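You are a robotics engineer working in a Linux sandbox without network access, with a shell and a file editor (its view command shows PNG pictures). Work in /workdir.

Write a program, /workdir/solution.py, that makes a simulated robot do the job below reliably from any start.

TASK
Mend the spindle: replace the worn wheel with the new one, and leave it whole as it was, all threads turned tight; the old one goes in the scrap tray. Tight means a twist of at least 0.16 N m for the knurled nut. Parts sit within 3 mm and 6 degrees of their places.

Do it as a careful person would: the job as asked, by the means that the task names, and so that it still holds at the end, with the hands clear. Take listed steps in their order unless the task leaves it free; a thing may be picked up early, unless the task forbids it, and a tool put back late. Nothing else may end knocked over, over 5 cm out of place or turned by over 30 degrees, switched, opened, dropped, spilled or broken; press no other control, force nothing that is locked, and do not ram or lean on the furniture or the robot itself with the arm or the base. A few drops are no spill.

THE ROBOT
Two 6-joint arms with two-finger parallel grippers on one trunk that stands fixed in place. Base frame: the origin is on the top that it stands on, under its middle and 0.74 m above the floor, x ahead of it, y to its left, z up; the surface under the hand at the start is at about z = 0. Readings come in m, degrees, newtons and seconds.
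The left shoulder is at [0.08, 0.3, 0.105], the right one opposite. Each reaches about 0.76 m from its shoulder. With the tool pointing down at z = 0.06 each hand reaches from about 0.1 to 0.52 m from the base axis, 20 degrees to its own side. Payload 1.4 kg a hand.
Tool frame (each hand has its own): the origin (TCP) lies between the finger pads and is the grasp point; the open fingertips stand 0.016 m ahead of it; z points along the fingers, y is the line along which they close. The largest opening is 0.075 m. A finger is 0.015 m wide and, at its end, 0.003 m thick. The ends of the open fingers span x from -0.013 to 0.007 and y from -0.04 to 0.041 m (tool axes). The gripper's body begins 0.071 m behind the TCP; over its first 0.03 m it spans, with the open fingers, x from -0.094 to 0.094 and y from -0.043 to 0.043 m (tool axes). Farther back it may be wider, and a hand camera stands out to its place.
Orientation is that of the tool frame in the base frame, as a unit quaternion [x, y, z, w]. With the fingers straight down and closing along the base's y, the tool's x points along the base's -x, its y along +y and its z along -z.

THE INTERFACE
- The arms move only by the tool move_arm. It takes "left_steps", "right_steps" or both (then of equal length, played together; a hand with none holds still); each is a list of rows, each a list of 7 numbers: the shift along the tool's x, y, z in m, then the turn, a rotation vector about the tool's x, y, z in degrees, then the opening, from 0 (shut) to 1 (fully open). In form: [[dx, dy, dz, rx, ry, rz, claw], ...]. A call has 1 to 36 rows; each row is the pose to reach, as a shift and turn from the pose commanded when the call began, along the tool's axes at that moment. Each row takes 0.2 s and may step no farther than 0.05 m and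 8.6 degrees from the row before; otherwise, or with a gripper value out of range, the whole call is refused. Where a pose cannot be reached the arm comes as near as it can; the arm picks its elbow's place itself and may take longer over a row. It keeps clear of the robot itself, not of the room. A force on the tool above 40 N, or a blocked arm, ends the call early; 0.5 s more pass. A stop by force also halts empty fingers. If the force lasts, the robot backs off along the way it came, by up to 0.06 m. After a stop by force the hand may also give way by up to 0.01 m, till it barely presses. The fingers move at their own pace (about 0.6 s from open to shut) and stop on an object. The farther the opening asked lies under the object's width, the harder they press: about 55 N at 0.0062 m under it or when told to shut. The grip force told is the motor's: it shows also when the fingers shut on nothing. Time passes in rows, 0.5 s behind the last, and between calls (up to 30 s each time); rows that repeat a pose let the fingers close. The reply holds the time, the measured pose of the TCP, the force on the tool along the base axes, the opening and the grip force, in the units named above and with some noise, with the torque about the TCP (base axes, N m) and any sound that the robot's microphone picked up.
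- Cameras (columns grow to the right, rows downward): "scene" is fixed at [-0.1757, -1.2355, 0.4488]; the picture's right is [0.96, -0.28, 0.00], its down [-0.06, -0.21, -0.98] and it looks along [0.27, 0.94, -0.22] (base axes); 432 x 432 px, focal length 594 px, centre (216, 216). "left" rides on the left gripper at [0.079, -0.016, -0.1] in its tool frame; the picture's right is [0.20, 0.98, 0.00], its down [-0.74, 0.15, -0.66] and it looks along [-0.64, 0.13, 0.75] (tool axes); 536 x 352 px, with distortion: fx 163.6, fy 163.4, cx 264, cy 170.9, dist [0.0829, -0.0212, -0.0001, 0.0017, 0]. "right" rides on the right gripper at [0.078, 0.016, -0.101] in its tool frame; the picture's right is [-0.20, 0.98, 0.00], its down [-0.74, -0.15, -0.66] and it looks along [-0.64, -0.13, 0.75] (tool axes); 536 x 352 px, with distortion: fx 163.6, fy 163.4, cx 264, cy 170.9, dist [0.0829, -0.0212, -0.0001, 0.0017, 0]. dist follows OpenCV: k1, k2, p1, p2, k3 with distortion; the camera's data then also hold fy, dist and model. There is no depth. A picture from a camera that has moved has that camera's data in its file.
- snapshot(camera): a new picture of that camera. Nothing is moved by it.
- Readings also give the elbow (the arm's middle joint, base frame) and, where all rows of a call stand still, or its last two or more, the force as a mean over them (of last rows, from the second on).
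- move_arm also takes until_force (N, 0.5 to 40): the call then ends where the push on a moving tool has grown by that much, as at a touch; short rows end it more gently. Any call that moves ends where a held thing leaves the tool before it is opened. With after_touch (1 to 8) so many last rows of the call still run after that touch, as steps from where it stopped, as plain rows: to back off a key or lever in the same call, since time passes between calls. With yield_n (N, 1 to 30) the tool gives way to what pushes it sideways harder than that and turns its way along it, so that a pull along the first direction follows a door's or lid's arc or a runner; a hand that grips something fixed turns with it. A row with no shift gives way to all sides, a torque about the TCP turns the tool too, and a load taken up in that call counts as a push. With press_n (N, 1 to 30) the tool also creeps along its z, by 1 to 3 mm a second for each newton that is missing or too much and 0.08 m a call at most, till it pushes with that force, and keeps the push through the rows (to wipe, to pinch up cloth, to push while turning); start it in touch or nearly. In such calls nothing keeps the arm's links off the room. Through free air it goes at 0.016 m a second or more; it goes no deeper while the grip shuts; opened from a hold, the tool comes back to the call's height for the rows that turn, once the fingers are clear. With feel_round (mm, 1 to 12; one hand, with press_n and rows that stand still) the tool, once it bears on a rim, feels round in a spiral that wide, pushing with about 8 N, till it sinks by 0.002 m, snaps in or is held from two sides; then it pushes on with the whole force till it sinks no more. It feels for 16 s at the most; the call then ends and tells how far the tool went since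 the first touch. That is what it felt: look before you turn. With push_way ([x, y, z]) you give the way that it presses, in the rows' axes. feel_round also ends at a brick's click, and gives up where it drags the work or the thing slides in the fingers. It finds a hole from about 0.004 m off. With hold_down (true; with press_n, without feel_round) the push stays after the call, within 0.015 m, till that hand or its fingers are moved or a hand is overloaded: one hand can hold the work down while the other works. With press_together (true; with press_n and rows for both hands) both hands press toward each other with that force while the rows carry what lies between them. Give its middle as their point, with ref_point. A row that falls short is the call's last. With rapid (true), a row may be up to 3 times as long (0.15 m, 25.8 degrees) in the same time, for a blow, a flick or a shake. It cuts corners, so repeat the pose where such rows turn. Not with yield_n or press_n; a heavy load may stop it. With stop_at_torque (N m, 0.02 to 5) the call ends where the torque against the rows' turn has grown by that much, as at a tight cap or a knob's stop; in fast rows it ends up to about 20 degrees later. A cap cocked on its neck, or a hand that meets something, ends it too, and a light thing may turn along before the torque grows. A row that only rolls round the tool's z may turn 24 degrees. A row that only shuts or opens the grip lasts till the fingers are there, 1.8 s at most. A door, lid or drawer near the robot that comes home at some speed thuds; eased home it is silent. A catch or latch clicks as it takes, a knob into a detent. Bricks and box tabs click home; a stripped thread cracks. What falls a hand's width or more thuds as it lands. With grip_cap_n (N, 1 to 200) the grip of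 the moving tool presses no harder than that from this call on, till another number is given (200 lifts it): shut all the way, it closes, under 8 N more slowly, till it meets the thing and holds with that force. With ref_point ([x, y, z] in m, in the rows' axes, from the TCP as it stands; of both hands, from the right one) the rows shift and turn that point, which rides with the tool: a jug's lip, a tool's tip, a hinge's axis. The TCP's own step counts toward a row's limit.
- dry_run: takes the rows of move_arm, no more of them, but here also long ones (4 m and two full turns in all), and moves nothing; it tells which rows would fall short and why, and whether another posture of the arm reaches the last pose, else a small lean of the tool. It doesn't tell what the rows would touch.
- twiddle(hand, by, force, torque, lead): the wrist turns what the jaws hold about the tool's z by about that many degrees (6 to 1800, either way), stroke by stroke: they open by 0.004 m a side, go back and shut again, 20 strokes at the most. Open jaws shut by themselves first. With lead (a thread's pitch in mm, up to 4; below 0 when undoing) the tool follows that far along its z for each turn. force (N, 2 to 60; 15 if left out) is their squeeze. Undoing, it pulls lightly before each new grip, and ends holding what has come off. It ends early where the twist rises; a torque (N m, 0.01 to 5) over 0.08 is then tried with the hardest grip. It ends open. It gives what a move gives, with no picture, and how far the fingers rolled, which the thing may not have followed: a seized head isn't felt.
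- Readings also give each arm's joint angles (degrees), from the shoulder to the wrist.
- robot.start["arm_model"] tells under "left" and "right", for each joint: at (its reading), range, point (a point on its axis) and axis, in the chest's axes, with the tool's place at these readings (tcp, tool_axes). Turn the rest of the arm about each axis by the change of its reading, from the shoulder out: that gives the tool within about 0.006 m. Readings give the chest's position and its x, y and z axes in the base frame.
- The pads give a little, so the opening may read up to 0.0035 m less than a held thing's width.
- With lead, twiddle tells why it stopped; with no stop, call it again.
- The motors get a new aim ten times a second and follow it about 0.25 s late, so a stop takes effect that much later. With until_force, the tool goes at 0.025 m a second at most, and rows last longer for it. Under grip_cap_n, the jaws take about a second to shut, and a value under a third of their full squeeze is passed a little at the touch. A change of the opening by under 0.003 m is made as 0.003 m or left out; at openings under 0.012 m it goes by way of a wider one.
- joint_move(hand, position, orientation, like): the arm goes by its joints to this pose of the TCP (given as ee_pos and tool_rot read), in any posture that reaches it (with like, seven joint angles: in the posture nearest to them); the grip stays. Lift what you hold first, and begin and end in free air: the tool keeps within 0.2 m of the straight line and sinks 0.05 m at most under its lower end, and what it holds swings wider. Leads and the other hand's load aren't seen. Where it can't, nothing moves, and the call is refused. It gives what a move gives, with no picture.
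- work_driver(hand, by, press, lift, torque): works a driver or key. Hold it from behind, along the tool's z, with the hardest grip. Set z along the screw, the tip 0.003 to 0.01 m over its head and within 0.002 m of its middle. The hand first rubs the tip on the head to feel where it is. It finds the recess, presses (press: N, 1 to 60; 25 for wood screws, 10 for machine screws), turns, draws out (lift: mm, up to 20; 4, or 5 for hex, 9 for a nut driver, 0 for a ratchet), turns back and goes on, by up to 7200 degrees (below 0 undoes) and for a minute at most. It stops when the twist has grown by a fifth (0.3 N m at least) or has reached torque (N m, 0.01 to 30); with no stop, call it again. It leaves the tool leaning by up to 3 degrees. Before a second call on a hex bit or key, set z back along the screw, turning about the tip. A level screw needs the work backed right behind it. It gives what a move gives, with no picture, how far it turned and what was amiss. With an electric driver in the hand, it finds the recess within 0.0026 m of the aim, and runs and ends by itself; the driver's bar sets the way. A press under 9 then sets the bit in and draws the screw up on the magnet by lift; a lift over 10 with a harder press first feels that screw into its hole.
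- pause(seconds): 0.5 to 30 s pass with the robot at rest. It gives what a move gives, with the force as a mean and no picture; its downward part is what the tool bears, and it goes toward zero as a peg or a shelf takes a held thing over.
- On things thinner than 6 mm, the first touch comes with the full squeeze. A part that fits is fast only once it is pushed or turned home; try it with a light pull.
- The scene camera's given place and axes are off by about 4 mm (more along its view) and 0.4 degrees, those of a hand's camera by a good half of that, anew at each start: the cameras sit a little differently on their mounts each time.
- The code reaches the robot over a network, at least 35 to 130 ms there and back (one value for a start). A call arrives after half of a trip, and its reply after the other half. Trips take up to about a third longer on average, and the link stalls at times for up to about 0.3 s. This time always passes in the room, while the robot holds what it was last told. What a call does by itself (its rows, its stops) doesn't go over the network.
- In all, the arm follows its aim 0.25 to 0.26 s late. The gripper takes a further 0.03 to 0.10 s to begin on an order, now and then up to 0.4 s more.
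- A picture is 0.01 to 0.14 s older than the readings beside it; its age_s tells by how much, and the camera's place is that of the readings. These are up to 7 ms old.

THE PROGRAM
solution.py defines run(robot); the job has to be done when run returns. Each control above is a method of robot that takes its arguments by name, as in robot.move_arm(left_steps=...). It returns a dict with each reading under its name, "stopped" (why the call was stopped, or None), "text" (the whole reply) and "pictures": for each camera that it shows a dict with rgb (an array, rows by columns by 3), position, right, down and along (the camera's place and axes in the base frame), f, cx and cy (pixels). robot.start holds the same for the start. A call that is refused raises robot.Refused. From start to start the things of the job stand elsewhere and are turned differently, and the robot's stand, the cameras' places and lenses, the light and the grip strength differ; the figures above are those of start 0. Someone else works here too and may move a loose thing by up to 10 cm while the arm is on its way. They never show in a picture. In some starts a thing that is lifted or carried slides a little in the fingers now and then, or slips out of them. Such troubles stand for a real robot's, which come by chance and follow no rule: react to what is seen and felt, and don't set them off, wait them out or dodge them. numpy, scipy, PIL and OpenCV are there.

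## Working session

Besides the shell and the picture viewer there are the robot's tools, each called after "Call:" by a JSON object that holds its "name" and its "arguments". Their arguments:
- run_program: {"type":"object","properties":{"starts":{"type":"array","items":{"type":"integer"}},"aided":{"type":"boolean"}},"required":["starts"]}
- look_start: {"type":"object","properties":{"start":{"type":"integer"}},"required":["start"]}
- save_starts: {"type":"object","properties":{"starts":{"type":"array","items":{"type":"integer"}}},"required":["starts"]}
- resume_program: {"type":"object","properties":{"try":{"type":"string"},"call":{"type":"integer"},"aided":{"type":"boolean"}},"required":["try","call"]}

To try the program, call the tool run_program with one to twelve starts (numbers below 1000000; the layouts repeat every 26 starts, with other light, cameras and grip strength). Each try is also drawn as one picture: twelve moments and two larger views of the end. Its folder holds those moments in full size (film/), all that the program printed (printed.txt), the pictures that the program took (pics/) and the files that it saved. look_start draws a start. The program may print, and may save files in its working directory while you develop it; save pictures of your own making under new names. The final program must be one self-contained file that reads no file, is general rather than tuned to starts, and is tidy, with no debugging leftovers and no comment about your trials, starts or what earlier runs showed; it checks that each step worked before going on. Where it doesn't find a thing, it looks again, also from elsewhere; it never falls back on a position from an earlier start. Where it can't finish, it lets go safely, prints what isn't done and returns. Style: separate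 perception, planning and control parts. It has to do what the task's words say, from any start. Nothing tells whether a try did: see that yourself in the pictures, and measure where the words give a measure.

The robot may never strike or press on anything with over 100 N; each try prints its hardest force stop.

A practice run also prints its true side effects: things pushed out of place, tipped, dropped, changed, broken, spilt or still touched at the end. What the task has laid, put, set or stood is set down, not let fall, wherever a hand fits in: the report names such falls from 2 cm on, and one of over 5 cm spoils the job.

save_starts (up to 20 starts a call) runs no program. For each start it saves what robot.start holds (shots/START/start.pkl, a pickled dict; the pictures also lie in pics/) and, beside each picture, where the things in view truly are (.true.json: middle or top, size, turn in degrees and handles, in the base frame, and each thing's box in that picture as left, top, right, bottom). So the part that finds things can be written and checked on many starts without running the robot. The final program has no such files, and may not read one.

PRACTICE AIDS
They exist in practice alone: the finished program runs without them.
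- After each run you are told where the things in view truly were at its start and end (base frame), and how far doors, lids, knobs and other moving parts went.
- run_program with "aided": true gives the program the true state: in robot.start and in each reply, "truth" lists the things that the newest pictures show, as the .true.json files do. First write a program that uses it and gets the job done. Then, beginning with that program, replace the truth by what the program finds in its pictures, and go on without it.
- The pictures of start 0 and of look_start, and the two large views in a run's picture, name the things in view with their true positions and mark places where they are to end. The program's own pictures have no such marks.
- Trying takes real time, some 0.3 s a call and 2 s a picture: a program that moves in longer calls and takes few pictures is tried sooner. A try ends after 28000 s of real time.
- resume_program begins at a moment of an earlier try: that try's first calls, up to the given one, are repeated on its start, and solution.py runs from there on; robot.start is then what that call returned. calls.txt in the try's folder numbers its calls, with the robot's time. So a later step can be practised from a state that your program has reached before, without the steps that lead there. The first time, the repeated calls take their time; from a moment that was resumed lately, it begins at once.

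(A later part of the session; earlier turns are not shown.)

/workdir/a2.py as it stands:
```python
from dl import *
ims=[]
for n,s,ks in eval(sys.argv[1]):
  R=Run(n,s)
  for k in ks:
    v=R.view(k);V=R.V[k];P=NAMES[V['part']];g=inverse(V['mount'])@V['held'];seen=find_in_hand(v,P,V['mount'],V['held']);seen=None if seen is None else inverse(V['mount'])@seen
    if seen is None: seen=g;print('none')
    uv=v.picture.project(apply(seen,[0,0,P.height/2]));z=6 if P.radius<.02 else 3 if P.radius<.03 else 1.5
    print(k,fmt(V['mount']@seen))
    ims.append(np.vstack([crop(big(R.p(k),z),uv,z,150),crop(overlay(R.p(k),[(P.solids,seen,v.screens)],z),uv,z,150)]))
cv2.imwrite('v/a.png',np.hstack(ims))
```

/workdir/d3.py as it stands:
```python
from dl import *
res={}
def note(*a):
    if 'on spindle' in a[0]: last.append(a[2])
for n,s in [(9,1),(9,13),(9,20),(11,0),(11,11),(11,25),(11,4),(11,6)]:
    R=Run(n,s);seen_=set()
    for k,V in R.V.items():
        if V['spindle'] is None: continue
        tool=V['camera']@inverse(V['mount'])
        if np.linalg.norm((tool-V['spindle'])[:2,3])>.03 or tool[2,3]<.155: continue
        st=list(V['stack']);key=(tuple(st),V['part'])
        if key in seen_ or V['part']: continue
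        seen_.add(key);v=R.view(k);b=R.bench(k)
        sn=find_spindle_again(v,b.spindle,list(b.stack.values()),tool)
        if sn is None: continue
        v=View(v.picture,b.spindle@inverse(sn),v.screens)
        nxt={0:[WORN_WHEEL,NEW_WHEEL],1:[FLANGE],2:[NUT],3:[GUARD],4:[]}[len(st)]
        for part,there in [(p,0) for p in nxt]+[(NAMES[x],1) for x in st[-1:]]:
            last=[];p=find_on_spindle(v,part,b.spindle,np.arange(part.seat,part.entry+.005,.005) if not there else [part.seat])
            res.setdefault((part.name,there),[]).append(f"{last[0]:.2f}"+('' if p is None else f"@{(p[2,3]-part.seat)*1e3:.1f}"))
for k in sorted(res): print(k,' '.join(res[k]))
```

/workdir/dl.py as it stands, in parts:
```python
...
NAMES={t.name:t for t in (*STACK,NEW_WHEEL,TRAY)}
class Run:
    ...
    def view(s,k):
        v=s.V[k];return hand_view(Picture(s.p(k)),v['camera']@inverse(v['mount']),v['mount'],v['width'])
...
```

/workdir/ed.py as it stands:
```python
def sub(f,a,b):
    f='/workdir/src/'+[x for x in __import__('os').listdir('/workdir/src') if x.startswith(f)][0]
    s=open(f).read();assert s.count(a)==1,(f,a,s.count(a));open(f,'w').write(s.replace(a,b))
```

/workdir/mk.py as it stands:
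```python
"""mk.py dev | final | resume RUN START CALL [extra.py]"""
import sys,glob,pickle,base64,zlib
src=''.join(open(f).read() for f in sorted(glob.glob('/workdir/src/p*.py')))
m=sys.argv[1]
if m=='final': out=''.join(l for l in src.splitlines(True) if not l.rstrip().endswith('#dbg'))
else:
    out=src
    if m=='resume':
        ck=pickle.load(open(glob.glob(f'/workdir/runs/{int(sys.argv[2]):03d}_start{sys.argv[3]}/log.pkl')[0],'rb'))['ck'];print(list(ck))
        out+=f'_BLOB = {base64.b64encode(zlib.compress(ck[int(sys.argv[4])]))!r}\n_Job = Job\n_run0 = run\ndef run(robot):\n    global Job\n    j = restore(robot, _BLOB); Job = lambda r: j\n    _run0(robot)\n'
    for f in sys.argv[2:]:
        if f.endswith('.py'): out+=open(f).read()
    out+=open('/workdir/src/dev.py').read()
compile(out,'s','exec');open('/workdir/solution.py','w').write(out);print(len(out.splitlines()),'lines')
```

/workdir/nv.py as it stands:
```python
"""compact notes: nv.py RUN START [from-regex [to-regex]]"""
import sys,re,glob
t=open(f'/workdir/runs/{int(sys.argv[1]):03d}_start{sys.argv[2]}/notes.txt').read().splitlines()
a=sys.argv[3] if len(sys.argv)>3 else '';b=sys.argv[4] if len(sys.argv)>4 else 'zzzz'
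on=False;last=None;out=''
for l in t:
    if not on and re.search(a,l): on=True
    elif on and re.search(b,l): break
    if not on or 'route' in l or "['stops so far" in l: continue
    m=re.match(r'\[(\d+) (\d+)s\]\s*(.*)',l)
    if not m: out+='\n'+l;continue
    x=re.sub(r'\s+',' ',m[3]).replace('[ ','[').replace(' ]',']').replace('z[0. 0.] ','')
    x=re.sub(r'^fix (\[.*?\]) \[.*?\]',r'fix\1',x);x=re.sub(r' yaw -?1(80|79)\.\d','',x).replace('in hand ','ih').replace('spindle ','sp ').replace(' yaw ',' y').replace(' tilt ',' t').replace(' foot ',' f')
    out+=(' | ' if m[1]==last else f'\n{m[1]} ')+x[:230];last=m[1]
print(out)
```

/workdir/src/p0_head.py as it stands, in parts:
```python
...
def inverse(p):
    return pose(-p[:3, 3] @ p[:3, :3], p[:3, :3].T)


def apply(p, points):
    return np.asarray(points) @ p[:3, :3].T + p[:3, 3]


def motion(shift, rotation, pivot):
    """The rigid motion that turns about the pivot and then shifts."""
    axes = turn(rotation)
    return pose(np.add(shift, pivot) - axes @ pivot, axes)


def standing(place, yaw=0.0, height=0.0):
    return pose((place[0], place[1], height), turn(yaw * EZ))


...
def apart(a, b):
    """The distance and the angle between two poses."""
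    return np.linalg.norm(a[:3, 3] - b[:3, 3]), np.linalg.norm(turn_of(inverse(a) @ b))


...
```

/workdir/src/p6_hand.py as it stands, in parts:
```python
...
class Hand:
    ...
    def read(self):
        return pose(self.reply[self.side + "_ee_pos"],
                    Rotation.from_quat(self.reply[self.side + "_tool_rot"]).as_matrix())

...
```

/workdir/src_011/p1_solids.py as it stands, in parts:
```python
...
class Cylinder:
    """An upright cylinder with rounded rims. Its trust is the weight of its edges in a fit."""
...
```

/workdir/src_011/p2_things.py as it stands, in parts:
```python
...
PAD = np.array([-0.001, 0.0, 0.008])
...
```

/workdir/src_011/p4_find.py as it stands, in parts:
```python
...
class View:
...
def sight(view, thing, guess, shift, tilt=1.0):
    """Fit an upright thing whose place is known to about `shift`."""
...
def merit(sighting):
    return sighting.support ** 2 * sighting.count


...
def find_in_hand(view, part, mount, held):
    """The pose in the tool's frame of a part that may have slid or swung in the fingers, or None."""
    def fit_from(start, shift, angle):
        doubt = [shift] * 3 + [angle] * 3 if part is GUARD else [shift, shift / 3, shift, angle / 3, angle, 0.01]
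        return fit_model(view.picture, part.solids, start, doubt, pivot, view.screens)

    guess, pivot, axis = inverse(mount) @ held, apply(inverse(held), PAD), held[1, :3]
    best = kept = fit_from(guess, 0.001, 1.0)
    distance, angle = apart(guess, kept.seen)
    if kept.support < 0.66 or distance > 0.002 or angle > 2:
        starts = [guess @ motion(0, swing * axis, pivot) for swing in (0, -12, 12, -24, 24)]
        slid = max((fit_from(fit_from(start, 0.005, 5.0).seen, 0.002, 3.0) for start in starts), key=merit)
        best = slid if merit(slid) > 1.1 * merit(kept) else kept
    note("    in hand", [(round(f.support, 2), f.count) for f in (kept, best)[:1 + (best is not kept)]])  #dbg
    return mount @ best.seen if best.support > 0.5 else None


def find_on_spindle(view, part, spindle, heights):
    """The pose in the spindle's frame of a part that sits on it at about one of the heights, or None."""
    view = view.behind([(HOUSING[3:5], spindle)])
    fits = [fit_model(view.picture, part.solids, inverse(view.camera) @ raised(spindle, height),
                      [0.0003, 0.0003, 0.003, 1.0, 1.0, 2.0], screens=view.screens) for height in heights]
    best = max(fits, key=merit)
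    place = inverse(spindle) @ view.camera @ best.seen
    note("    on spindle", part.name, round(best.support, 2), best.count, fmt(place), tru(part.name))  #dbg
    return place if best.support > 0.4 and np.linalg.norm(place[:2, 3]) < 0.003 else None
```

```bash
cd /workdir && python3 - <<'E'
from ed import sub
s=open('src/p4_find.py').read()
a=s.index('    guess, pivot, axis = inverse(mount)');b=s.index('def find_on_spindle')
s=s[:a]+'''    guess, pivot, axis = inverse(mount) @ held, apply(inverse(held), PAD), held[1, :3]
    # The tilt of a small part hardly shows, so it is kept unless the part has clearly swung.
    give, lead = (1.0, 1.1) if part.radius > 0.02 else (0.1, 1.8)
    best = kept = fit_from(guess, 0.001, give)
    distance, angle = apart(guess, best.seen)
    if best.support < 0.75 or distance > 0.002:
        slid = fit_from(fit_from(guess, 0.005, give).seen, 0.002, give)
        best = slid if merit(slid) > 1.1 * merit(best) else best
    if best.support < 0.66 or angle > 2:
        starts = [guess @ motion(0, swing * axis, pivot) for swing in (0, -12, 12, -24, 24)]
        swung = max((fit_from(fit_from(start, 0.005, 5.0).seen, 0.002, 3.0) for start in starts), key=merit)
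        best = swung if merit(swung) > lead * merit(best) else best
    note("    in hand", [(round(f.support, 2), f.count) for f in (kept, best)[:1 + (best is not kept)]])  #dbg
    return mount @ best.seen if best.support > 0.5 else None


'''.replace('    best = kept = fit_from(guess, 0.001, give)\n','    best = fit_from(guess, 0.001, give)\n    kept = best  #dbg\n')+s[b:]
open('src/p4_find.py','w').write(s)
E
export OMP_NUM_THREADS=1; python3 h2.py nut "new wheel" & python3 h2.py flange; wait; python3 a2.py "[(12,6,(263,269)),(12,16,(238,)),(12,14,(250,252,))]" 2>&1 | tail -3; python3 nv.py 12 14 "STEP flange sp" "STEP nut" | cut -c1-50 | head -8
```

```text
flange 95 [ 0.72 -0.18  0.03  0.12  0.  ] [0.83 0.42 0.68 1.24 0.  ] (9, 1, 231)r[ 0.9  0.5 -0.  -1.9  0. ] (12, 16, 236)r[-2.5  0.2  2.4  5.   0. ] (12, 7, 230)r[ 2.  -0.  -0.6  0.7  0. ]
nut 98 [ 0.17 -0.01  0.33  0.22  0.  ] [0.56 0.33 0.58 0.76 0.  ]
new wheel 102 [-0.05 -0.17  0.37  0.05  0.  ] [0.46 0.39 0.4  0.41 0.  ]
238 [ 7.1  0.  19.7] z[-17.   0.] yaw -180.0
250 [ 3.6 -0.2 23.5] z[-16.9   0.1] yaw 180.0
252 [ 3.6 -0.3 23.5] z[-17.    0.1] yaw -180.0

237 STEP flange spindle
239 look at flange [267.6 -488.5 -0.4] y-40.1 0.99
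241 look at flange [268.2 -488. -0.3] y-40.1 1.0 9
246 ih[(1.0, 78)] | took right 0.0246 [3.8 -0.1 23
248 ih[(0.73, 58)] | sp 0.92 247 | fix[0.8 0.4 -0.
250 ih[(0.77, 61)] | sp 0.93 251 | fix[0.2 -0.1 0.
252 ih[(0.77, 61)] | sp 0.94 255 | fix[0.1 0.2 -0.
```

View /workdir/v/a.png

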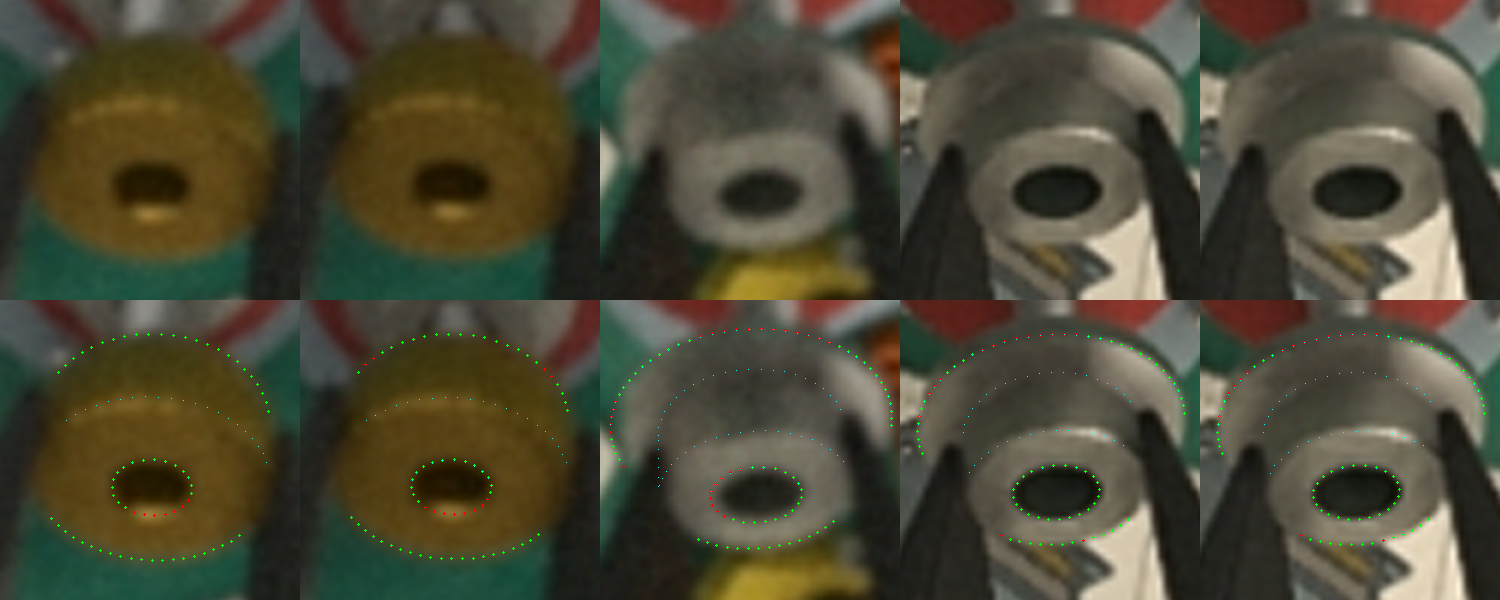

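```bash
cd /workdir && python3 - <<'E'
from ed import sub
sub('p2','''     Cylinder("dark", 0.006, 0.0141, 0.0142, trust=0.7)],''','''     Cylinder("dark", 0.006, 0.0141, 0.0142, trust=0.7), Cylinder("mirror", 0.0192, 0.0, 0.0001, trust=0.5)],''')
sub('p3','''    "paper":''','''    "mirror": (130, 70, -1.0, 0.42, 0.12, 2.0),
    "paper":''')
E
export OMP_NUM_THREADS=1; python3 h2.py flange; python3 a2.py "[(12,16,(236,238,)),(12,14,(250,)),(12,7,(234,)),(9,1,(235,))]"; cat a6.py
```

```text
flange 95 [ 0.89 -0.19 -0.09 -0.01  0.  ] [0.56 0.41 0.51 0.69 0.  ] (9, 1, 231)r[ 1.   0.5 -0.1 -1.9  0. ] (12, 7, 230)r[ 2.  -0.  -0.6  0.7  0. ]
236 [ 4.1  0.1 23.3] z[-16.8   0. ] yaw -180.0
238 [ 4.2  0.2 23.4] z[-17.   0.] yaw -180.0
250 [ 3.5 -0.2 23.6] z[-16.9   0.1] yaw 180.0
234 [ 5.9 -0.2 23.3] z[-17.1   0.1] yaw -180.0
235 [ 5.2 -0.2 23.1] z[-15.1   0.3] yaw 180.0
"""in-hand fit test with perturbed guesses"""
from dl import *
rng=np.random.default_rng(1);name=sys.argv[1];S,A=float(sys.argv[2]),float(sys.argv[3])
for n,s in eval(sys.argv[4]):
    R=Run(n,s);o=[];P=NAMES[name];ref=None;last=-99
    for k,V in R.V.items():
        if V['part']!=name: ref=None;continue
        v=R.view(k)
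        if ref is None: ref=find_in_hand(v,P,V['mount'],V['held']);cnt=0
        cnt+=1
        if cnt>3: continue
        for t in range(3):
            g=motion(rng.uniform(-1,1,3)*[S,S/8,S]/1e3*(t>0),rng.uniform(-1,1,3)*[A/8,A,A/8]*(t>0),PAD)@ref
            seen=find_in_hand(v,P,V['mount'],g)
            if seen is None: o.append('None');continue
            d=inverse(ref)@seen;seen=inverse(V['mount'])@seen;o.append(f"{np.linalg.norm(d[:2,3])*1e3:.1f}/{lean(d):.0f}"+(f"({fit_model(v.picture,P.solids,seen,[1e-4]*3+[.1]*3,screens=v.screens).support:.2f})" if t==0 else ''))
    print(n,s,' '.join(o))
```

View /workdir/v/a.png

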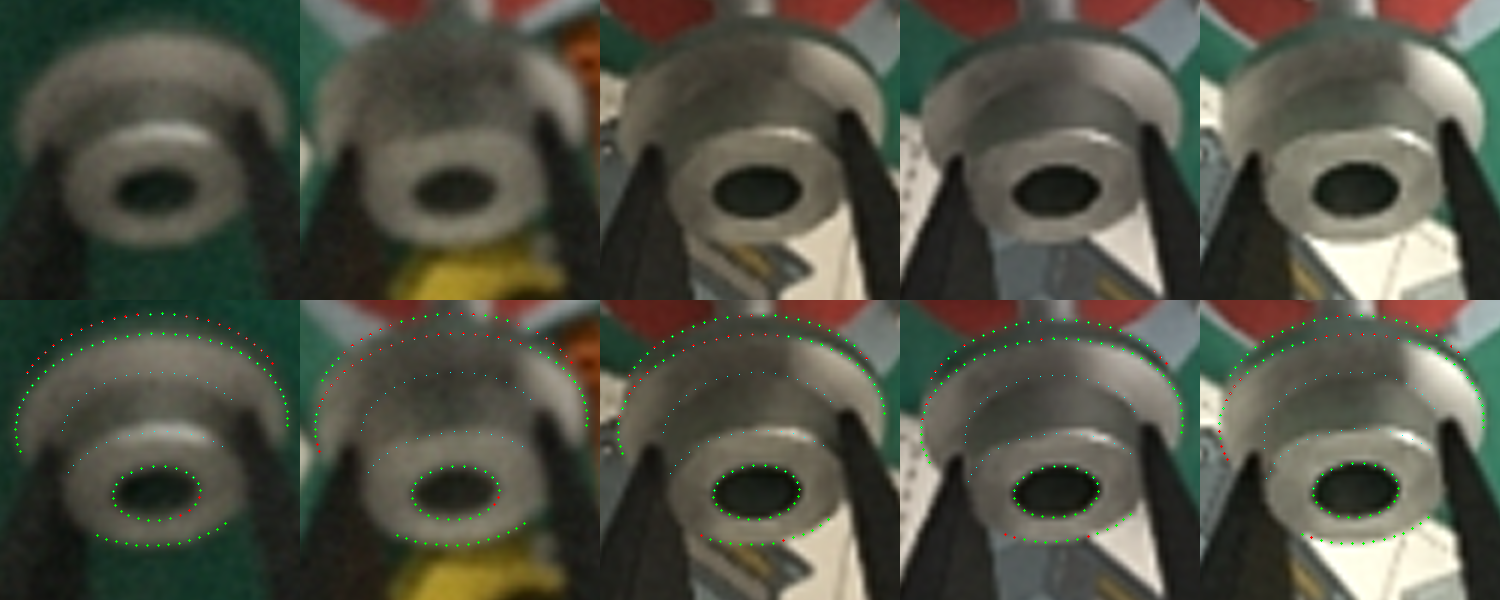

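```bash
cd /workdir && sed -i 's/0\.0192, /0.019, /g; s/0\.01285/0.01275/' src/p2_things.py && export OMP_NUM_THREADS=1; sed -i 's/^def note(\*a):/import dl\ndef note(*a):/; s/^for n,s in \[/dl.note=note\nfor n,s in [(12,16),(12,7),/' d3.py; (python3 h2.py flange; cat > d4.py <<'E'
from dl import *
o={}
for f in sorted(glob.glob('runs/012_*')):
    R=Run(12,int(f[14:]))
    for name in('flange','nut'):
      P=NAMES[name];r=[]
      for k,V in R.V.items():
        if name in V['loose'] and not V['part'] and np.linalg.norm((V['camera']@inverse(V['mount'])-V['loose'][name])[:2,3])<.01:
            r.append(sight(R.view(k),P,standing(V['loose'][name][:3,3]),.006).support)
      o.setdefault(name,[]).append(round(min(r),2))
print({k:[float(x) for x in v] for k,v in o.items()})
E
python3 d4.py) & python3 d3.py; wait
```

```text
flange 95 [ 0.04 -0.07  0.58 -0.01  0.  ] [0.58 0.41 0.53 0.69 0.  ] (9, 1, 231)r[ 0.3  0.6  0.6 -1.9  0. ]
('flange', 0) 0.13 0.15 0.25 0.16 0.28 0.22 0.22 0.18 0.28 0.26 0.22 0.11 0.30 0.22 0.23 0.20 0.25 0.18 0.19 0.17
('flange', 1) 0.71@0.5 0.76@1.0 0.70@0.4 0.74@0.3 0.86@0.4 0.72@0.4 0.72@0.3 0.73@0.3 0.74@0.1 0.77@0.5 0.77@0.7 0.78@0.3 0.75@0.1 0.69@0.5 0.71@0.3 0.75@0.4 0.71@0.2 0.68@0.6 0.69@0.5
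('guard', 0) 0.02 0.06 0.00 0.01 0.01 0.01 0.01 0.00 0.00 0.02 0.01 0.00 0.00 0.01 0.00 0.01 0.00 0.00 0.01 0.01
('guard', 1) 0.74@-0.4 0.72@-0.7 0.73@-0.3 0.68@-1.1 0.77@-0.1 0.82@0.5 0.71@-0.2 0.68@-0.4 0.76@-0.3 0.75@0.2 0.73@-0.1 0.69@0.6 0.79@-0.1 0.75@0.0 0.79@-0.2 0.73@-0.4 0.73@-0.1 0.76@0.1 0.81@-0.2
('new wheel', 1) 0.99@0.2 0.99@0.5 1.00@0.3 0.97@0.4 1.00@0.2 1.00@0.4 0.99@0.4 1.00@-0.3 1.00@0.2 1.00@-0.1
('nut', 0) 0.00 0.10 0.00 0.00 0.00 0.00 0.00 0.00 0.00 0.00 0.00 0.00 0.00 0.00 0.00 0.00 0.00 0.00 0.00
('nut', 1) 0.81@0.1 0.83@0.6 0.89@0.6 0.78@1.0 0.76@0.3 0.94@0.7 0.88@0.6 0.90@0.9 0.81@0.5 0.61@0.9 0.84@0.5 0.90@0.9 0.82@0.6 0.91@0.8 0.76@0.8 0.86@1.3 0.78@0.2 0.77@1.0 0.80@0.5 0.82@0.8
('worn wheel', 1) 0.95@0.3 0.92@0.3 0.86@0.3 0.83@0.5 0.86@0.3 0.88@0.4 0.92@0.4 0.94@0.0 0.87@0.3 0.95@-0.1
{'flange': [0.0, 0.77, 0.81, 0.77, 0.81, 0.7, 0.8, 0.78, 0.82, 0.82, 0.77, 0.91], 'nut': [0.81, 0.92, 0.85, 0.85, 0.89, 0.94, 0.92, 0.0, 0.85, 0.82, 0.91, 0.89]}
```

```bash
cd /workdir && python3 mk.py dev
```

```text
1891 lines
```

Call:
{"name": "run_program", "arguments": {"starts": [15,17,18,23,24,26,28,38,42,47,51,54], "aided": true}}

```text
start 15: the program ran to its end; ended at 719 s after 391 calls; force stops 0; side effects: none; picture: runs/013_start15/film.png
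truly, at the start (base frame, m): new wheel middle [0.21, -0.377, 0.016], turned 157.0 degrees; wheel flange middle [0.2, -0.17, 0.113], turned -90.0 degrees; wheel guard middle [0.2, -0.17, 0.117], turned -90.0 degrees; knurled nut middle [0.2, -0.17, 0.127], turned -90.0 degrees; worn wheel middle [0.2, -0.17, 0.09], turned -90.0 degrees; scrap top [0.2, 0.055, 0.004], turned -72.0 degrees; leaflet middle [0.429, -0.094, 0.133], turned -86.0 degrees; lid knob middle [0.15, 0.42, 0.01], turned -90.0 degrees; scrap tray middle [0.2, 0.055, 0.015], turned -72.0 degrees; tumbler lid middle [0.22, 0.565, 0.011], turned -90.0 degrees
truly, at the end (base frame, m): new wheel middle [0.2, -0.17, 0.09], turned 176.0 degrees; wheel flange middle [0.2, -0.17, 0.113], turned -90.0 degrees; wheel guard middle [0.2, -0.17, 0.117], turned -90.0 degrees; knurled nut middle [0.2, -0.17, 0.127], turned -37.0 degrees; worn wheel middle [0.201, 0.057, 0.02], turned -59.0 degrees; scrap top [0.2, 0.055, 0.004], turned -72.0 degrees; lid knob middle [0.15, 0.42, 0.01], turned -90.0 degrees; guide pillar middle [0.099, -0.695, 0.053], turned -90.0 degrees; guide pillar middle [0.051, -0.695, 0.053], turned -90.0 degrees; die bush middle [0.18, -0.75, 0.011], turned -90.0 degrees; punch middle [0.051, -0.74, 0.034], turned -90.0 degrees; die spring middle [0.245, -0.765, 0.015], turned -90.0 degrees; white tool block middle [0.075, -0.77, 0.013], turned -90.0 degrees; leaflet middle [0.429, -0.094, 0.133], turned -86.0 degrees; scrap tray middle [0.2, 0.055, 0.015], turned -72.0 degrees
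The new wheel is on, the nut is tight, the guard is back and the worn wheel lies in the scrap tray.

start 17: the program ran to its end; ended at 741 s after 420 calls; force stops 0; side effects: none; picture: runs/013_start17/film.png
truly, at the start (base frame, m): new wheel middle [0.247, -0.2, 0.016], turned -75.0 degrees; wheel flange middle [0.2, -0.07, 0.113], turned -90.0 degrees; wheel guard middle [0.2, -0.07, 0.117], turned -90.0 degrees; worn wheel middle [0.2, -0.07, 0.09], turned -90.0 degrees; scrap tray middle [0.244, 0.244, 0.015], turned -104.0 degrees; leaflet middle [0.451, -0.052, 0.133], turned -89.0 degrees; guide pillar middle [0.099, -0.595, 0.053], turned -90.0 degrees; die spring middle [0.245, -0.665, 0.015], turned -90.0 degrees; guide pillar middle [0.051, -0.595, 0.053], turned -90.0 degrees; punch middle [0.099, -0.64, 0.034], turned -90.0 degrees
truly, at the end (base frame, m): new wheel middle [0.2, -0.07, 0.09], turned -96.0 degrees; wheel flange middle [0.2, -0.07, 0.113], turned -89.0 degrees; wheel guard middle [0.2, -0.07, 0.117], turned -90.0 degrees; worn wheel middle [0.244, 0.245, 0.02], turned -20.0 degrees; scrap top [0.245, 0.244, 0.004], turned -104.0 degrees; guide pillar middle [0.099, -0.595, 0.053], turned -90.0 degrees; guide pillar middle [0.051, -0.595, 0.053], turned -90.0 degrees; scrap tray middle [0.245, 0.244, 0.015], turned -104.0 degrees; punch middle [0.099, -0.64, 0.034], turned -90.0 degrees; die bush middle [0.18, -0.65, 0.011], turned -90.0 degrees; punch middle [0.051, -0.64, 0.034], turned -90.0 degrees; tumbler lid middle [0.22, 0.665, 0.011], turned -90.0 degrees; die spring middle [0.245, -0.665, 0.015], turned -90.0 degrees; white tool block middle [0.075, -0.67, 0.013], turned -90.0 degrees
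Trying again: the nut slipped out of the fingers.
The new wheel is on, the nut is tight, the guard is back and the worn wheel lies in the scrap tray.

start 18: the program ran to its end; ended at 872 s after 496 calls; force stops 0; side effects: none; picture: runs/013_start18/film.png
truly, at the start (base frame, m): new wheel middle [0.142, -0.17, 0.016], turned -8.0 degrees; wheel flange middle [0.2, 0.03, 0.113], turned -90.0 degrees; wheel guard middle [0.2, 0.03, 0.117], turned -90.0 degrees; worn wheel middle [0.2, 0.03, 0.09], turned -90.0 degrees; scrap top [0.268, 0.26, 0.004], turned -80.0 degrees; scrap tray middle [0.268, 0.26, 0.015], turned -80.0 degrees; leaflet middle [0.395, -0.096, 0.133], turned -89.0 degrees; guide pillar middle [0.099, -0.495, 0.053], turned -90.0 degrees; die spring middle [0.245, -0.565, 0.015], turned -90.0 degrees; die bush middle [0.18, -0.55, 0.011], turned -90.0 degrees; white tool block middle [0.075, -0.57, 0.013], turned -90.0 degrees; lid knob middle [0.15, 0.62, 0.01], turned -90.0 degrees
truly, at the end (base frame, m): new wheel middle [0.142, -0.17, 0.016], turned -8.0 degrees; wheel flange middle [0.241, 0.07, 0.071], turned -81.0 degrees; wheel guard middle [0.439, 0.345, 0.053], turned -19.0 degrees; knurled nut middle [0.431, 0.207, 0.007], turned 4.0 degrees; worn wheel middle [0.2, 0.03, 0.09], turned -90.0 degrees; scrap top [0.268, 0.26, 0.004], turned -80.0 degrees; guide pillar middle [0.099, -0.495, 0.053], turned -90.0 degrees; punch middle [0.099, -0.54, 0.034], turned -90.0 degrees; guide pillar middle [0.051, -0.495, 0.053], turned -90.0 degrees; die bush middle [0.18, -0.55, 0.011], turned -90.0 degrees; die spring middle [0.245, -0.565, 0.015], turned -90.0 degrees; punch middle [0.051, -0.54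, 0.034], turned -90.0 degrees; white tool block middle [0.075, -0.57, 0.013], turned -90.0 degrees; scrap tray middle [0.268, 0.26, 0.015], turned -80.0 degrees; lid knob middle [0.15, 0.62, 0.01], turned -90.0 degrees; tumbler lid middle [0.22, 0.765, 0.011], turned -90.0 degrees
Trying again: the flange slipped out of the fingers.
Trying again: the flange is not where it was.
Trying again: the flange was not found.
Trying again: the flange was not found.
Trying again: the flange was not found.
Trying again: the flange was not found.
Trying again: the flange was not found.
Stopped: the flange was not found.
Not done: flange to the table, worn wheel to the tray, new wheel to the spindle, flange to the spindle, nut to the spindle, guard to the spindle.

start 23: the program ran to its end; ended at 706 s after 409 calls; force stops 0; side effects: none; picture: runs/013_start23/film.png
truly, at the start (base frame, m): new wheel middle [0.229, -0.405, 0.016], turned 53.0 degrees; wheel guard middle [0.2, -0.17, 0.117], turned -90.0 degrees; worn wheel middle [0.2, -0.17, 0.09], turned -90.0 degrees; scrap top [0.152, 0.047, 0.004], turned -89.0 degrees; leaflet middle [0.419, -0.083, 0.133], turned -92.0 degrees; lid knob middle [0.15, 0.42, 0.01], turned -90.0 degrees; tumbler lid middle [0.22, 0.565, 0.011], turned -90.0 degrees; scrap tray middle [0.152, 0.047, 0.015], turned -89.0 degrees; bowl nut middle [0.035, 0.42, 0.014], turned -90.0 degrees; thick washer middle [0.035, 0.485, 0.017], turned -90.0 degrees; coil spring middle [0.035, 0.53, 0.027], turned -90.0 degrees; spring board middle [0.035, 0.525, 0.01], turned -90.0 degrees
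truly, at the end (base frame, m): new wheel middle [0.2, -0.17, 0.09], turned 132.0 degrees; wheel guard middle [0.2, -0.17, 0.117], turned -90.0 degrees; worn wheel middle [0.152, 0.051, 0.02], turned -60.0 degrees; scrap top [0.152, 0.047, 0.004], turned -89.0 degrees; lid knob middle [0.15, 0.42, 0.01], turned -90.0 degrees; tumbler lid middle [0.22, 0.565, 0.011], turned -90.0 degrees; thick washer middle [0.035, 0.485, 0.017], turned -90.0 degrees; bowl nut middle [0.035, 0.42, 0.014], turned -90.0 degrees; coil spring middle [0.035, 0.53, 0.027], turned -90.0 degrees; spring board middle [0.035, 0.525, 0.01], turned -90.0 degrees; guide pillar middle [0.099, -0.695, 0.053], turned -90.0 degrees; guide pillar middle [0.051, -0.695, 0.053], turned -90.0 degrees; die bush middle [0.18, -0.75, 0.011], turned -90.0 degrees; punch middle [0.051, -0.74, 0.034], turned -90.0 degrees; die spring middle [0.245, -0.765, 0.015], turned -90.0 degrees; white tool block middle [0.075, -0.77, 0.013], turned -90.0 degrees
The new wheel is on, the nut is tight, the guard is back and the worn wheel lies in the scrap tray.

start 24: the program ran to its end; ended at 752 s after 408 calls; force stops 0; side effects: none; picture: runs/013_start24/film.png
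truly, at the start (base frame, m): new wheel middle [0.177, -0.456, 0.016], turned -6.0 degrees; wheel flange middle [0.2, -0.17, 0.113], turned -90.0 degrees; wheel guard middle [0.2, -0.17, 0.117], turned -90.0 degrees; worn wheel middle [0.2, -0.17, 0.09], turned -90.0 degrees; scrap top [0.342, 0.087, 0.004], turned -66.0 degrees; leaflet middle [0.464, -0.268, 0.133], turned -93.0 degrees; scrap tray middle [0.342, 0.087, 0.015], turned -66.0 degrees; tumbler lid middle [0.22, 0.565, 0.011], turned -90.0 degrees
truly, at the end (base frame, m): new wheel middle [0.2, -0.17, 0.09], turned 103.0 degrees; wheel flange middle [0.2, -0.17, 0.113], turned -90.0 degrees; wheel guard middle [0.2, -0.17, 0.117], turned -90.0 degrees; worn wheel middle [0.345, 0.089, 0.02], turned -90.0 degrees; scrap top [0.342, 0.087, 0.004], turned -66.0 degrees; guide pillar middle [0.099, -0.695, 0.053], turned -90.0 degrees; guide pillar middle [0.051, -0.695, 0.053], turned -90.0 degrees; leaflet middle [0.464, -0.268, 0.133], turned -93.0 degrees; die bush middle [0.18, -0.75, 0.011], turned -90.0 degrees; punch middle [0.051, -0.74, 0.034], turned -90.0 degrees; die spring middle [0.245, -0.765, 0.015], turned -90.0 degrees; white tool block middle [0.075, -0.77, 0.013], turned -90.0 degrees; scrap tray middle [0.342, 0.087, 0.015], turned -66.0 degrees
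Trying again: the tray is not where it was.
The new wheel is on, the nut is tight, the guard is back and the worn wheel lies in the scrap tray.

start 26: the program ran to its end; ended at 727 s after 415 calls; force stops 0; side effects: none; picture: runs/013_start26/film.png
truly, at the start (base frame, m): new wheel middle [0.228, -0.289, 0.016], turned 14.0 degrees; wheel flange middle [0.2, -0.17, 0.113], turned -90.0 degrees; wheel guard middle [0.2, -0.17, 0.117], turned -90.0 degrees; knurled nut middle [0.2, -0.17, 0.127], turned -90.0 degrees; worn wheel middle [0.2, -0.17, 0.09], turned -90.0 degrees; scrap top [0.136, 0.083, 0.004], turned -90.0 degrees; leaflet middle [0.391, -0.245, 0.133], turned -85.0 degrees; lid knob middle [0.15, 0.42, 0.01], turned -90.0 degrees; tumbler lid middle [0.22, 0.565, 0.011], turned -90.0 degrees; scrap tray middle [0.136, 0.083, 0.015], turned -90.0 degrees; guide pillar middle [0.099, -0.695, 0.053], turned -90.0 degrees; die bush middle [0.18, -0.75, 0.011], turned -90.0 degrees; die spring middle [0.245, -0.765, 0.015], turned -90.0 degrees; punch middle [0.099, -0.74, 0.034], turned -90.0 degrees; spring board middle [0.035, 0.525, 0.01], turned -90.0 degrees
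truly, at the end (base frame, m): new wheel middle [0.2, -0.17, 0.09], turned -6.0 degrees; wheel flange middle [0.2, -0.17, 0.113], turned -90.0 degrees; wheel guard middle [0.2, -0.17, 0.117], turned -90.0 degrees; worn wheel middle [0.137, 0.087, 0.02], turned -49.0 degrees; scrap top [0.136, 0.083, 0.004], turned -90.0 degrees; lid knob middle [0.15, 0.42, 0.01], turned -90.0 degrees; spring board middle [0.035, 0.525, 0.01], turned -90.0 degrees; leaflet middle [0.391, -0.245, 0.133], turned -85.0 degrees; guide pillar middle [0.099, -0.695, 0.053], turned -90.0 degrees; guide pillar middle [0.051, -0.695, 0.053], turned -90.0 degrees; punch middle [0.099, -0.74, 0.034], turned -90.0 degrees; die bush middle [0.18, -0.75, 0.011], turned -90.0 degrees; punch middle [0.051, -0.74, 0.034], turned -90.0 degrees; die spring middle [0.245, -0.765, 0.015], turned -90.0 degrees; white tool block middle [0.075, -0.77, 0.013], turned -90.0 degrees; scrap tray middle [0.136, 0.083, 0.015], turned -90.0 degrees
Trying again: the guard is not where it was.
The new wheel is on, the nut is tight, the guard is back and the worn wheel lies in the scrap tray.

start 28: the program ran to its end; ended at 718 s after 409 calls; force stops 0; side effects: none; picture: runs/013_start28/film.png
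truly, at the start (base frame, m): new wheel middle [0.166, -0.238, 0.016], turned 6.0 degrees; wheel flange middle [0.2, -0.07, 0.113], turned -90.0 degrees; wheel guard middle [0.2, -0.07, 0.117], turned -90.0 degrees; worn wheel middle [0.2, -0.07, 0.09], turned -90.0 degrees; scrap tray middle [0.185, 0.134, 0.015], turned -78.0 degrees; leaflet middle [0.474, -0.009, 0.133], turned -91.0 degrees; guide pillar middle [0.099, -0.595, 0.053], turned -90.0 degrees; die bush middle [0.18, -0.65, 0.011], turned -90.0 degrees
truly, at the end (base frame, m): new wheel middle [0.2, -0.07, 0.09], turned -13.0 degrees; wheel flange middle [0.2, -0.07, 0.113], turned -89.0 degrees; wheel guard middle [0.2, -0.07, 0.117], turned -90.0 degrees; worn wheel middle [0.184, 0.136, 0.02], turned -79.0 degrees; scrap top [0.185, 0.134, 0.004], turned -78.0 degrees; guide pillar middle [0.099, -0.595, 0.053], turned -90.0 degrees; guide pillar middle [0.051, -0.595, 0.053], turned -90.0 degrees; punch middle [0.099, -0.64, 0.034], turned -90.0 degrees; die bush middle [0.18, -0.65, 0.011], turned -90.0 degrees; punch middle [0.051, -0.64, 0.034], turned -90.0 degrees; die spring middle [0.245, -0.665, 0.015], turned -90.0 degrees; white tool block middle [0.075, -0.67, 0.013], turned -90.0 degrees; scrap tray middle [0.185, 0.134, 0.015], turned -78.0 degrees
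Trying again: the new wheel slipped out of the fingers.
The new wheel is on, the nut is tight, the guard is back and the worn wheel lies in the scrap tray.

start 38: the program ran to its end; ended at 713 s after 410 calls; force stops 0; side effects: none; picture: runs/013_start38/film.png
truly, at the start (base frame, m): new wheel middle [0.173, -0.482, 0.016], turned 146.0 degrees; wheel flange middle [0.2, -0.17, 0.113], turned -90.0 degrees; wheel guard middle [0.2, -0.17, 0.117], turned -90.0 degrees; worn wheel middle [0.2, -0.17, 0.09], turned -90.0 degrees; scrap top [0.149, 0.059, 0.004], turned -86.0 degrees; leaflet middle [0.427, -0.105, 0.133], turned -88.0 degrees; lid knob middle [0.15, 0.42, 0.01], turned -90.0 degrees; tumbler lid middle [0.22, 0.565, 0.011], turned -90.0 degrees; scrap tray middle [0.149, 0.059, 0.015], turned -86.0 degrees; bowl nut middle [0.035, 0.42, 0.014], turned -90.0 degrees; thick washer middle [0.035, 0.485, 0.017], turned -90.0 degrees; coil spring middle [0.035, 0.53, 0.027], turned -90.0 degrees; spring board middle [0.035, 0.525, 0.01], turned -90.0 degrees
truly, at the end (base frame, m): new wheel middle [0.2, -0.17, 0.09], turned -75.0 degrees; wheel flange middle [0.2, -0.17, 0.113], turned -91.0 degrees; wheel guard middle [0.2, -0.17, 0.117], turned -90.0 degrees; worn wheel middle [0.148, 0.061, 0.02], turned -80.0 degrees; scrap top [0.149, 0.059, 0.004], turned -86.0 degrees; lid knob middle [0.15, 0.42, 0.01], turned -90.0 degrees; tumbler lid middle [0.22, 0.565, 0.011], turned -90.0 degrees; bowl nut middle [0.035, 0.42, 0.014], turned -90.0 degrees; thick washer middle [0.035, 0.485, 0.017], turned -90.0 degrees; coil spring middle [0.035, 0.53, 0.027], turned -90.0 degrees; spring board middle [0.035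, 0.525, 0.01], turned -90.0 degrees; guide pillar middle [0.099, -0.695, 0.053], turned -90.0 degrees; guide pillar middle [0.051, -0.695, 0.053], turned -90.0 degrees; die bush middle [0.18, -0.75, 0.011], turned -90.0 degrees; punch middle [0.051, -0.74, 0.034], turned -90.0 degrees; die spring middle [0.245, -0.765, 0.015], turned -90.0 degrees
The new wheel is on, the nut is tight, the guard is back and the worn wheel lies in the scrap tray.

start 42: the program ran to its end; ended at 100 s after 35 calls; force stops 0; side effects: none; picture: runs/013_start42/film.png
truly, at the start (base frame, m): new wheel middle [0.151, -0.248, 0.016], turned 80.0 degrees; wheel flange middle [0.15, -0.02, 0.113], turned -90.0 degrees; wheel guard middle [0.15, -0.02, 0.117], turned -90.0 degrees; worn wheel middle [0.15, -0.02, 0.09], turned -90.0 degrees; scrap top [0.267, 0.262, 0.004], turned -51.0 degrees; scrap tray middle [0.267, 0.262, 0.015], turned -51.0 degrees; die spring middle [0.195, -0.615, 0.015], turned -90.0 degrees; die bush middle [0.13, -0.6, 0.011], turned -90.0 degrees; guide pillar middle [0.049, -0.545, 0.053], turned -90.0 degrees; guide pillar middle [0.001, -0.545, 0.053], turned -90.0 degrees; white tool block middle [0.025, -0.62, 0.013], turned -90.0 degrees; leaflet middle [0.36, -0.112, 0.133], turned -96.0 degrees; lid knob middle [0.1, 0.57, 0.01], turned -90.0 degrees
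truly, at the end (base frame, m): new wheel middle [0.151, -0.248, 0.016], turned 80.0 degrees; wheel flange middle [0.15, -0.02, 0.113], turned -90.0 degrees; wheel guard middle [0.15, -0.02, 0.117], turned -90.0 degrees; worn wheel middle [0.15, -0.02, 0.09], turned -90.0 degrees; scrap top [0.267, 0.262, 0.004], turned -51.0 degrees; guide pillar middle [0.049, -0.545, 0.053], turned -90.0 degrees; lid knob middle [0.1, 0.57, 0.01], turned -90.0 degrees; die spring middle [0.195, -0.615, 0.015], turned -90.0 degrees; die bush middle [0.13, -0.6, 0.011], turned -90.0 degrees; guide pillar middle [0.001, -0.545, 0.053], turned -90.0 degrees; punch middle [0.049, -0.59, 0.034], turned -90.0 degrees; scrap tray middle [0.267, 0.262, 0.015], turned -51.0 degrees; punch middle [0.001, -0.59, 0.034], turned -90.0 degrees; bowl nut middle [-0.015, 0.57, 0.014], turned -90.0 degrees; white tool block middle [0.025, -0.62, 0.013], turned -90.0 degrees; tumbler lid middle [0.17, 0.715, 0.011], turned -90.0 degrees
Trying again: there is no free spot for the guard.
Trying again: there is no free spot for the guard.
Trying again: there is no free spot for the guard.
Trying again: there is no free spot for the guard.
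Trying again: there is no free spot for the guard.
Trying again: there is no free spot for the guard.
Trying again: there is no free spot for the guard.
Stopped: there is no free spot for the guard.
Not done: guard to the table, nut to the table, flange to the table, worn wheel to the tray, new wheel to the spindle, flange to the spindle, nut to the spindle, guard to the spindle.
While withdrawing: there is no free spot for the guard.

start 47: the program ran to its end; ended at 396 s after 202 calls; force stops 0; side effects: none; picture: runs/013_start47/film.png
truly, at the start (base frame, m): new wheel middle [0.178, -0.221, 0.016], turned 87.0 degrees; wheel flange middle [0.2, -0.07, 0.113], turned -90.0 degrees; wheel guard middle [0.2, -0.07, 0.117], turned -90.0 degrees; worn wheel middle [0.2, -0.07, 0.09], turned -90.0 degrees; scrap top [0.217, 0.181, 0.004], turned -119.0 degrees; leaflet middle [0.46, -0.167, 0.133], turned -74.0 degrees; scrap tray middle [0.217, 0.181, 0.015], turned -119.0 degrees; lid knob middle [0.15, 0.52, 0.01], turned -90.0 degrees; guide pillar middle [0.099, -0.595, 0.053], turned -90.0 degrees; die spring middle [0.245, -0.665, 0.015], turned -90.0 degrees; die bush middle [0.18, -0.65, 0.011], turned -90.0 degrees; guide pillar middle [0.051, -0.595, 0.053], turned -90.0 degrees; tumbler lid middle [0.22, 0.665, 0.011], turned -90.0 degrees; bowl nut middle [0.035, 0.52, 0.014], turned -90.0 degrees
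truly, at the end (base frame, m): new wheel middle [0.178, -0.221, 0.016], turned 87.0 degrees; wheel flange middle [0.2, -0.07, 0.113], turned -88.0 degrees; wheel guard middle [0.247, -0.473, 0.053], turned 161.0 degrees; knurled nut middle [0.31, -0.051, 0.017], turned -14.0 degrees; worn wheel middle [0.2, -0.07, 0.09], turned -88.0 degrees; scrap top [0.217, 0.181, 0.004], turned -119.0 degrees; lid knob middle [0.15, 0.52, 0.01], turned -90.0 degrees; guide pillar middle [0.099, -0.595, 0.053], turned -90.0 degrees; bowl nut middle [0.035, 0.52, 0.014], turned -90.0 degrees; guide pillar middle [0.051, -0.595, 0.053], turned -90.0 degrees; thick washer middle [0.035, 0.585, 0.017], turned -90.0 degrees; punch middle [0.099, -0.64, 0.034], turned -90.0 degrees; die bush middle [0.18, -0.65, 0.011], turned -90.0 degrees; tumbler lid middle [0.22, 0.665, 0.011], turned -90.0 degrees; die spring middle [0.245, -0.665, 0.015], turned -90.0 degrees; coil spring middle [0.035, 0.63, 0.027], turned -90.0 degrees
Trying again: the nut slipped out of the fingers.
Trying again: the nut was not found.
Trying again: no hand gets at the nut.
Trying again: no hand gets at the nut.
Trying again: no hand gets at the nut.
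Trying again: no hand gets at the nut.
Trying again: no hand gets at the nut.
Stopped: no hand gets at the nut.
Not done: nut to the table, flange to the table, worn wheel to the tray, new wheel to the spindle, flange to the spindle, nut to the spindle, guard to the spindle.

start 51: the program ran to its end; ended at 759 s after 416 calls; force stops 0; side effects: none; picture: runs/013_start51/film.png
truly, at the start (base frame, m): new wheel middle [0.107, 0.071, 0.016], turned -124.0 degrees; wheel flange middle [0.2, 0.08, 0.113], turned -90.0 degrees; wheel guard middle [0.2, 0.08, 0.117], turned -90.0 degrees; worn wheel middle [0.2, 0.08, 0.09], turned -90.0 degrees; scrap top [0.332, 0.31, 0.004], turned -101.0 degrees; scrap tray middle [0.332, 0.31, 0.015], turned -101.0 degrees; leaflet middle [0.491, -0.033, 0.133], turned -91.0 degrees; die spring middle [0.245, -0.515, 0.015], turned -90.0 degrees
truly, at the end (base frame, m): new wheel middle [0.2, 0.08, 0.09], turned -53.0 degrees; wheel flange middle [0.2, 0.08, 0.113], turned -90.0 degrees; wheel guard middle [0.2, 0.08, 0.117], turned -90.0 degrees; worn wheel middle [0.333, 0.311, 0.02], turned -30.0 degrees; guide pillar middle [0.099, -0.445, 0.053], turned -90.0 degrees; punch middle [0.099, -0.49, 0.034], turned -90.0 degrees; die bush middle [0.18, -0.5, 0.011], turned -90.0 degrees; die spring middle [0.245, -0.515, 0.015], turned -90.0 degrees; punch middle [0.051, -0.49, 0.034], turned -90.0 degrees; white tool block middle [0.075, -0.52, 0.013], turned -90.0 degrees; scrap tray middle [0.332, 0.31, 0.015], turned -101.0 degrees; tumbler lid middle [0.22, 0.815, 0.011], turned -90.0 degrees; spring board middle [0.035, 0.775, 0.01], turned -90.0 degrees
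Trying again: the new wheel slipped out of the fingers.
The new wheel is on, the nut is tight, the guard is back and the worn wheel lies in the scrap tray.

start 54: the program ran to its end; ended at 696 s after 405 calls; force stops 0; side effects: none; picture: runs/013_start54/film.png
truly, at the start (base frame, m): new wheel middle [0.166, -0.238, 0.016], turned 6.0 degrees; wheel flange middle [0.2, -0.07, 0.113], turned -90.0 degrees; wheel guard middle [0.2, -0.07, 0.117], turned -90.0 degrees; worn wheel middle [0.2, -0.07, 0.09], turned -90.0 degrees; scrap top [0.185, 0.134, 0.004], turned -78.0 degrees; scrap tray middle [0.185, 0.134, 0.015], turned -78.0 degrees; leaflet middle [0.474, -0.009, 0.133], turned -91.0 degrees; lid knob middle [0.15, 0.52, 0.01], turned -90.0 degrees; tumbler lid middle [0.22, 0.665, 0.011], turned -90.0 degrees; bowl nut middle [0.035, 0.52, 0.014], turned -90.0 degrees
truly, at the end (base frame, m): new wheel middle [0.2, -0.07, 0.09], turned 76.0 degrees; wheel flange middle [0.2, -0.07, 0.113], turned -89.0 degrees; wheel guard middle [0.2, -0.07, 0.117], turned -90.0 degrees; worn wheel middle [0.183, 0.135, 0.02], turned -80.0 degrees; scrap top [0.185, 0.134, 0.004], turned -78.0 degrees; guide pillar middle [0.099, -0.595, 0.053], turned -90.0 degrees; guide pillar middle [0.051, -0.595, 0.053], turned -90.0 degrees; bowl nut middle [0.035, 0.52, 0.014], turned -90.0 degrees; punch middle [0.099, -0.64, 0.034], turned -90.0 degrees; thick washer middle [0.035, 0.585, 0.017], turned -90.0 degrees; die bush middle [0.18, -0.65, 0.011], turned -90.0 degrees; tumbler lid middle [0.22, 0.665, 0.011], turned -90.0 degrees; punch middle [0.051, -0.64, 0.034], turned -90.0 degrees; die spring middle [0.245, -0.665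, 0.015], turned -90.0 degrees; coil spring middle [0.035, 0.63, 0.027], turned -90.0 degrees; spring board middle [0.035, 0.625, 0.01], turned -90.0 degrees
The new wheel is on, the nut is tight, the guard is back and the worn wheel lies in the scrap tray.
```

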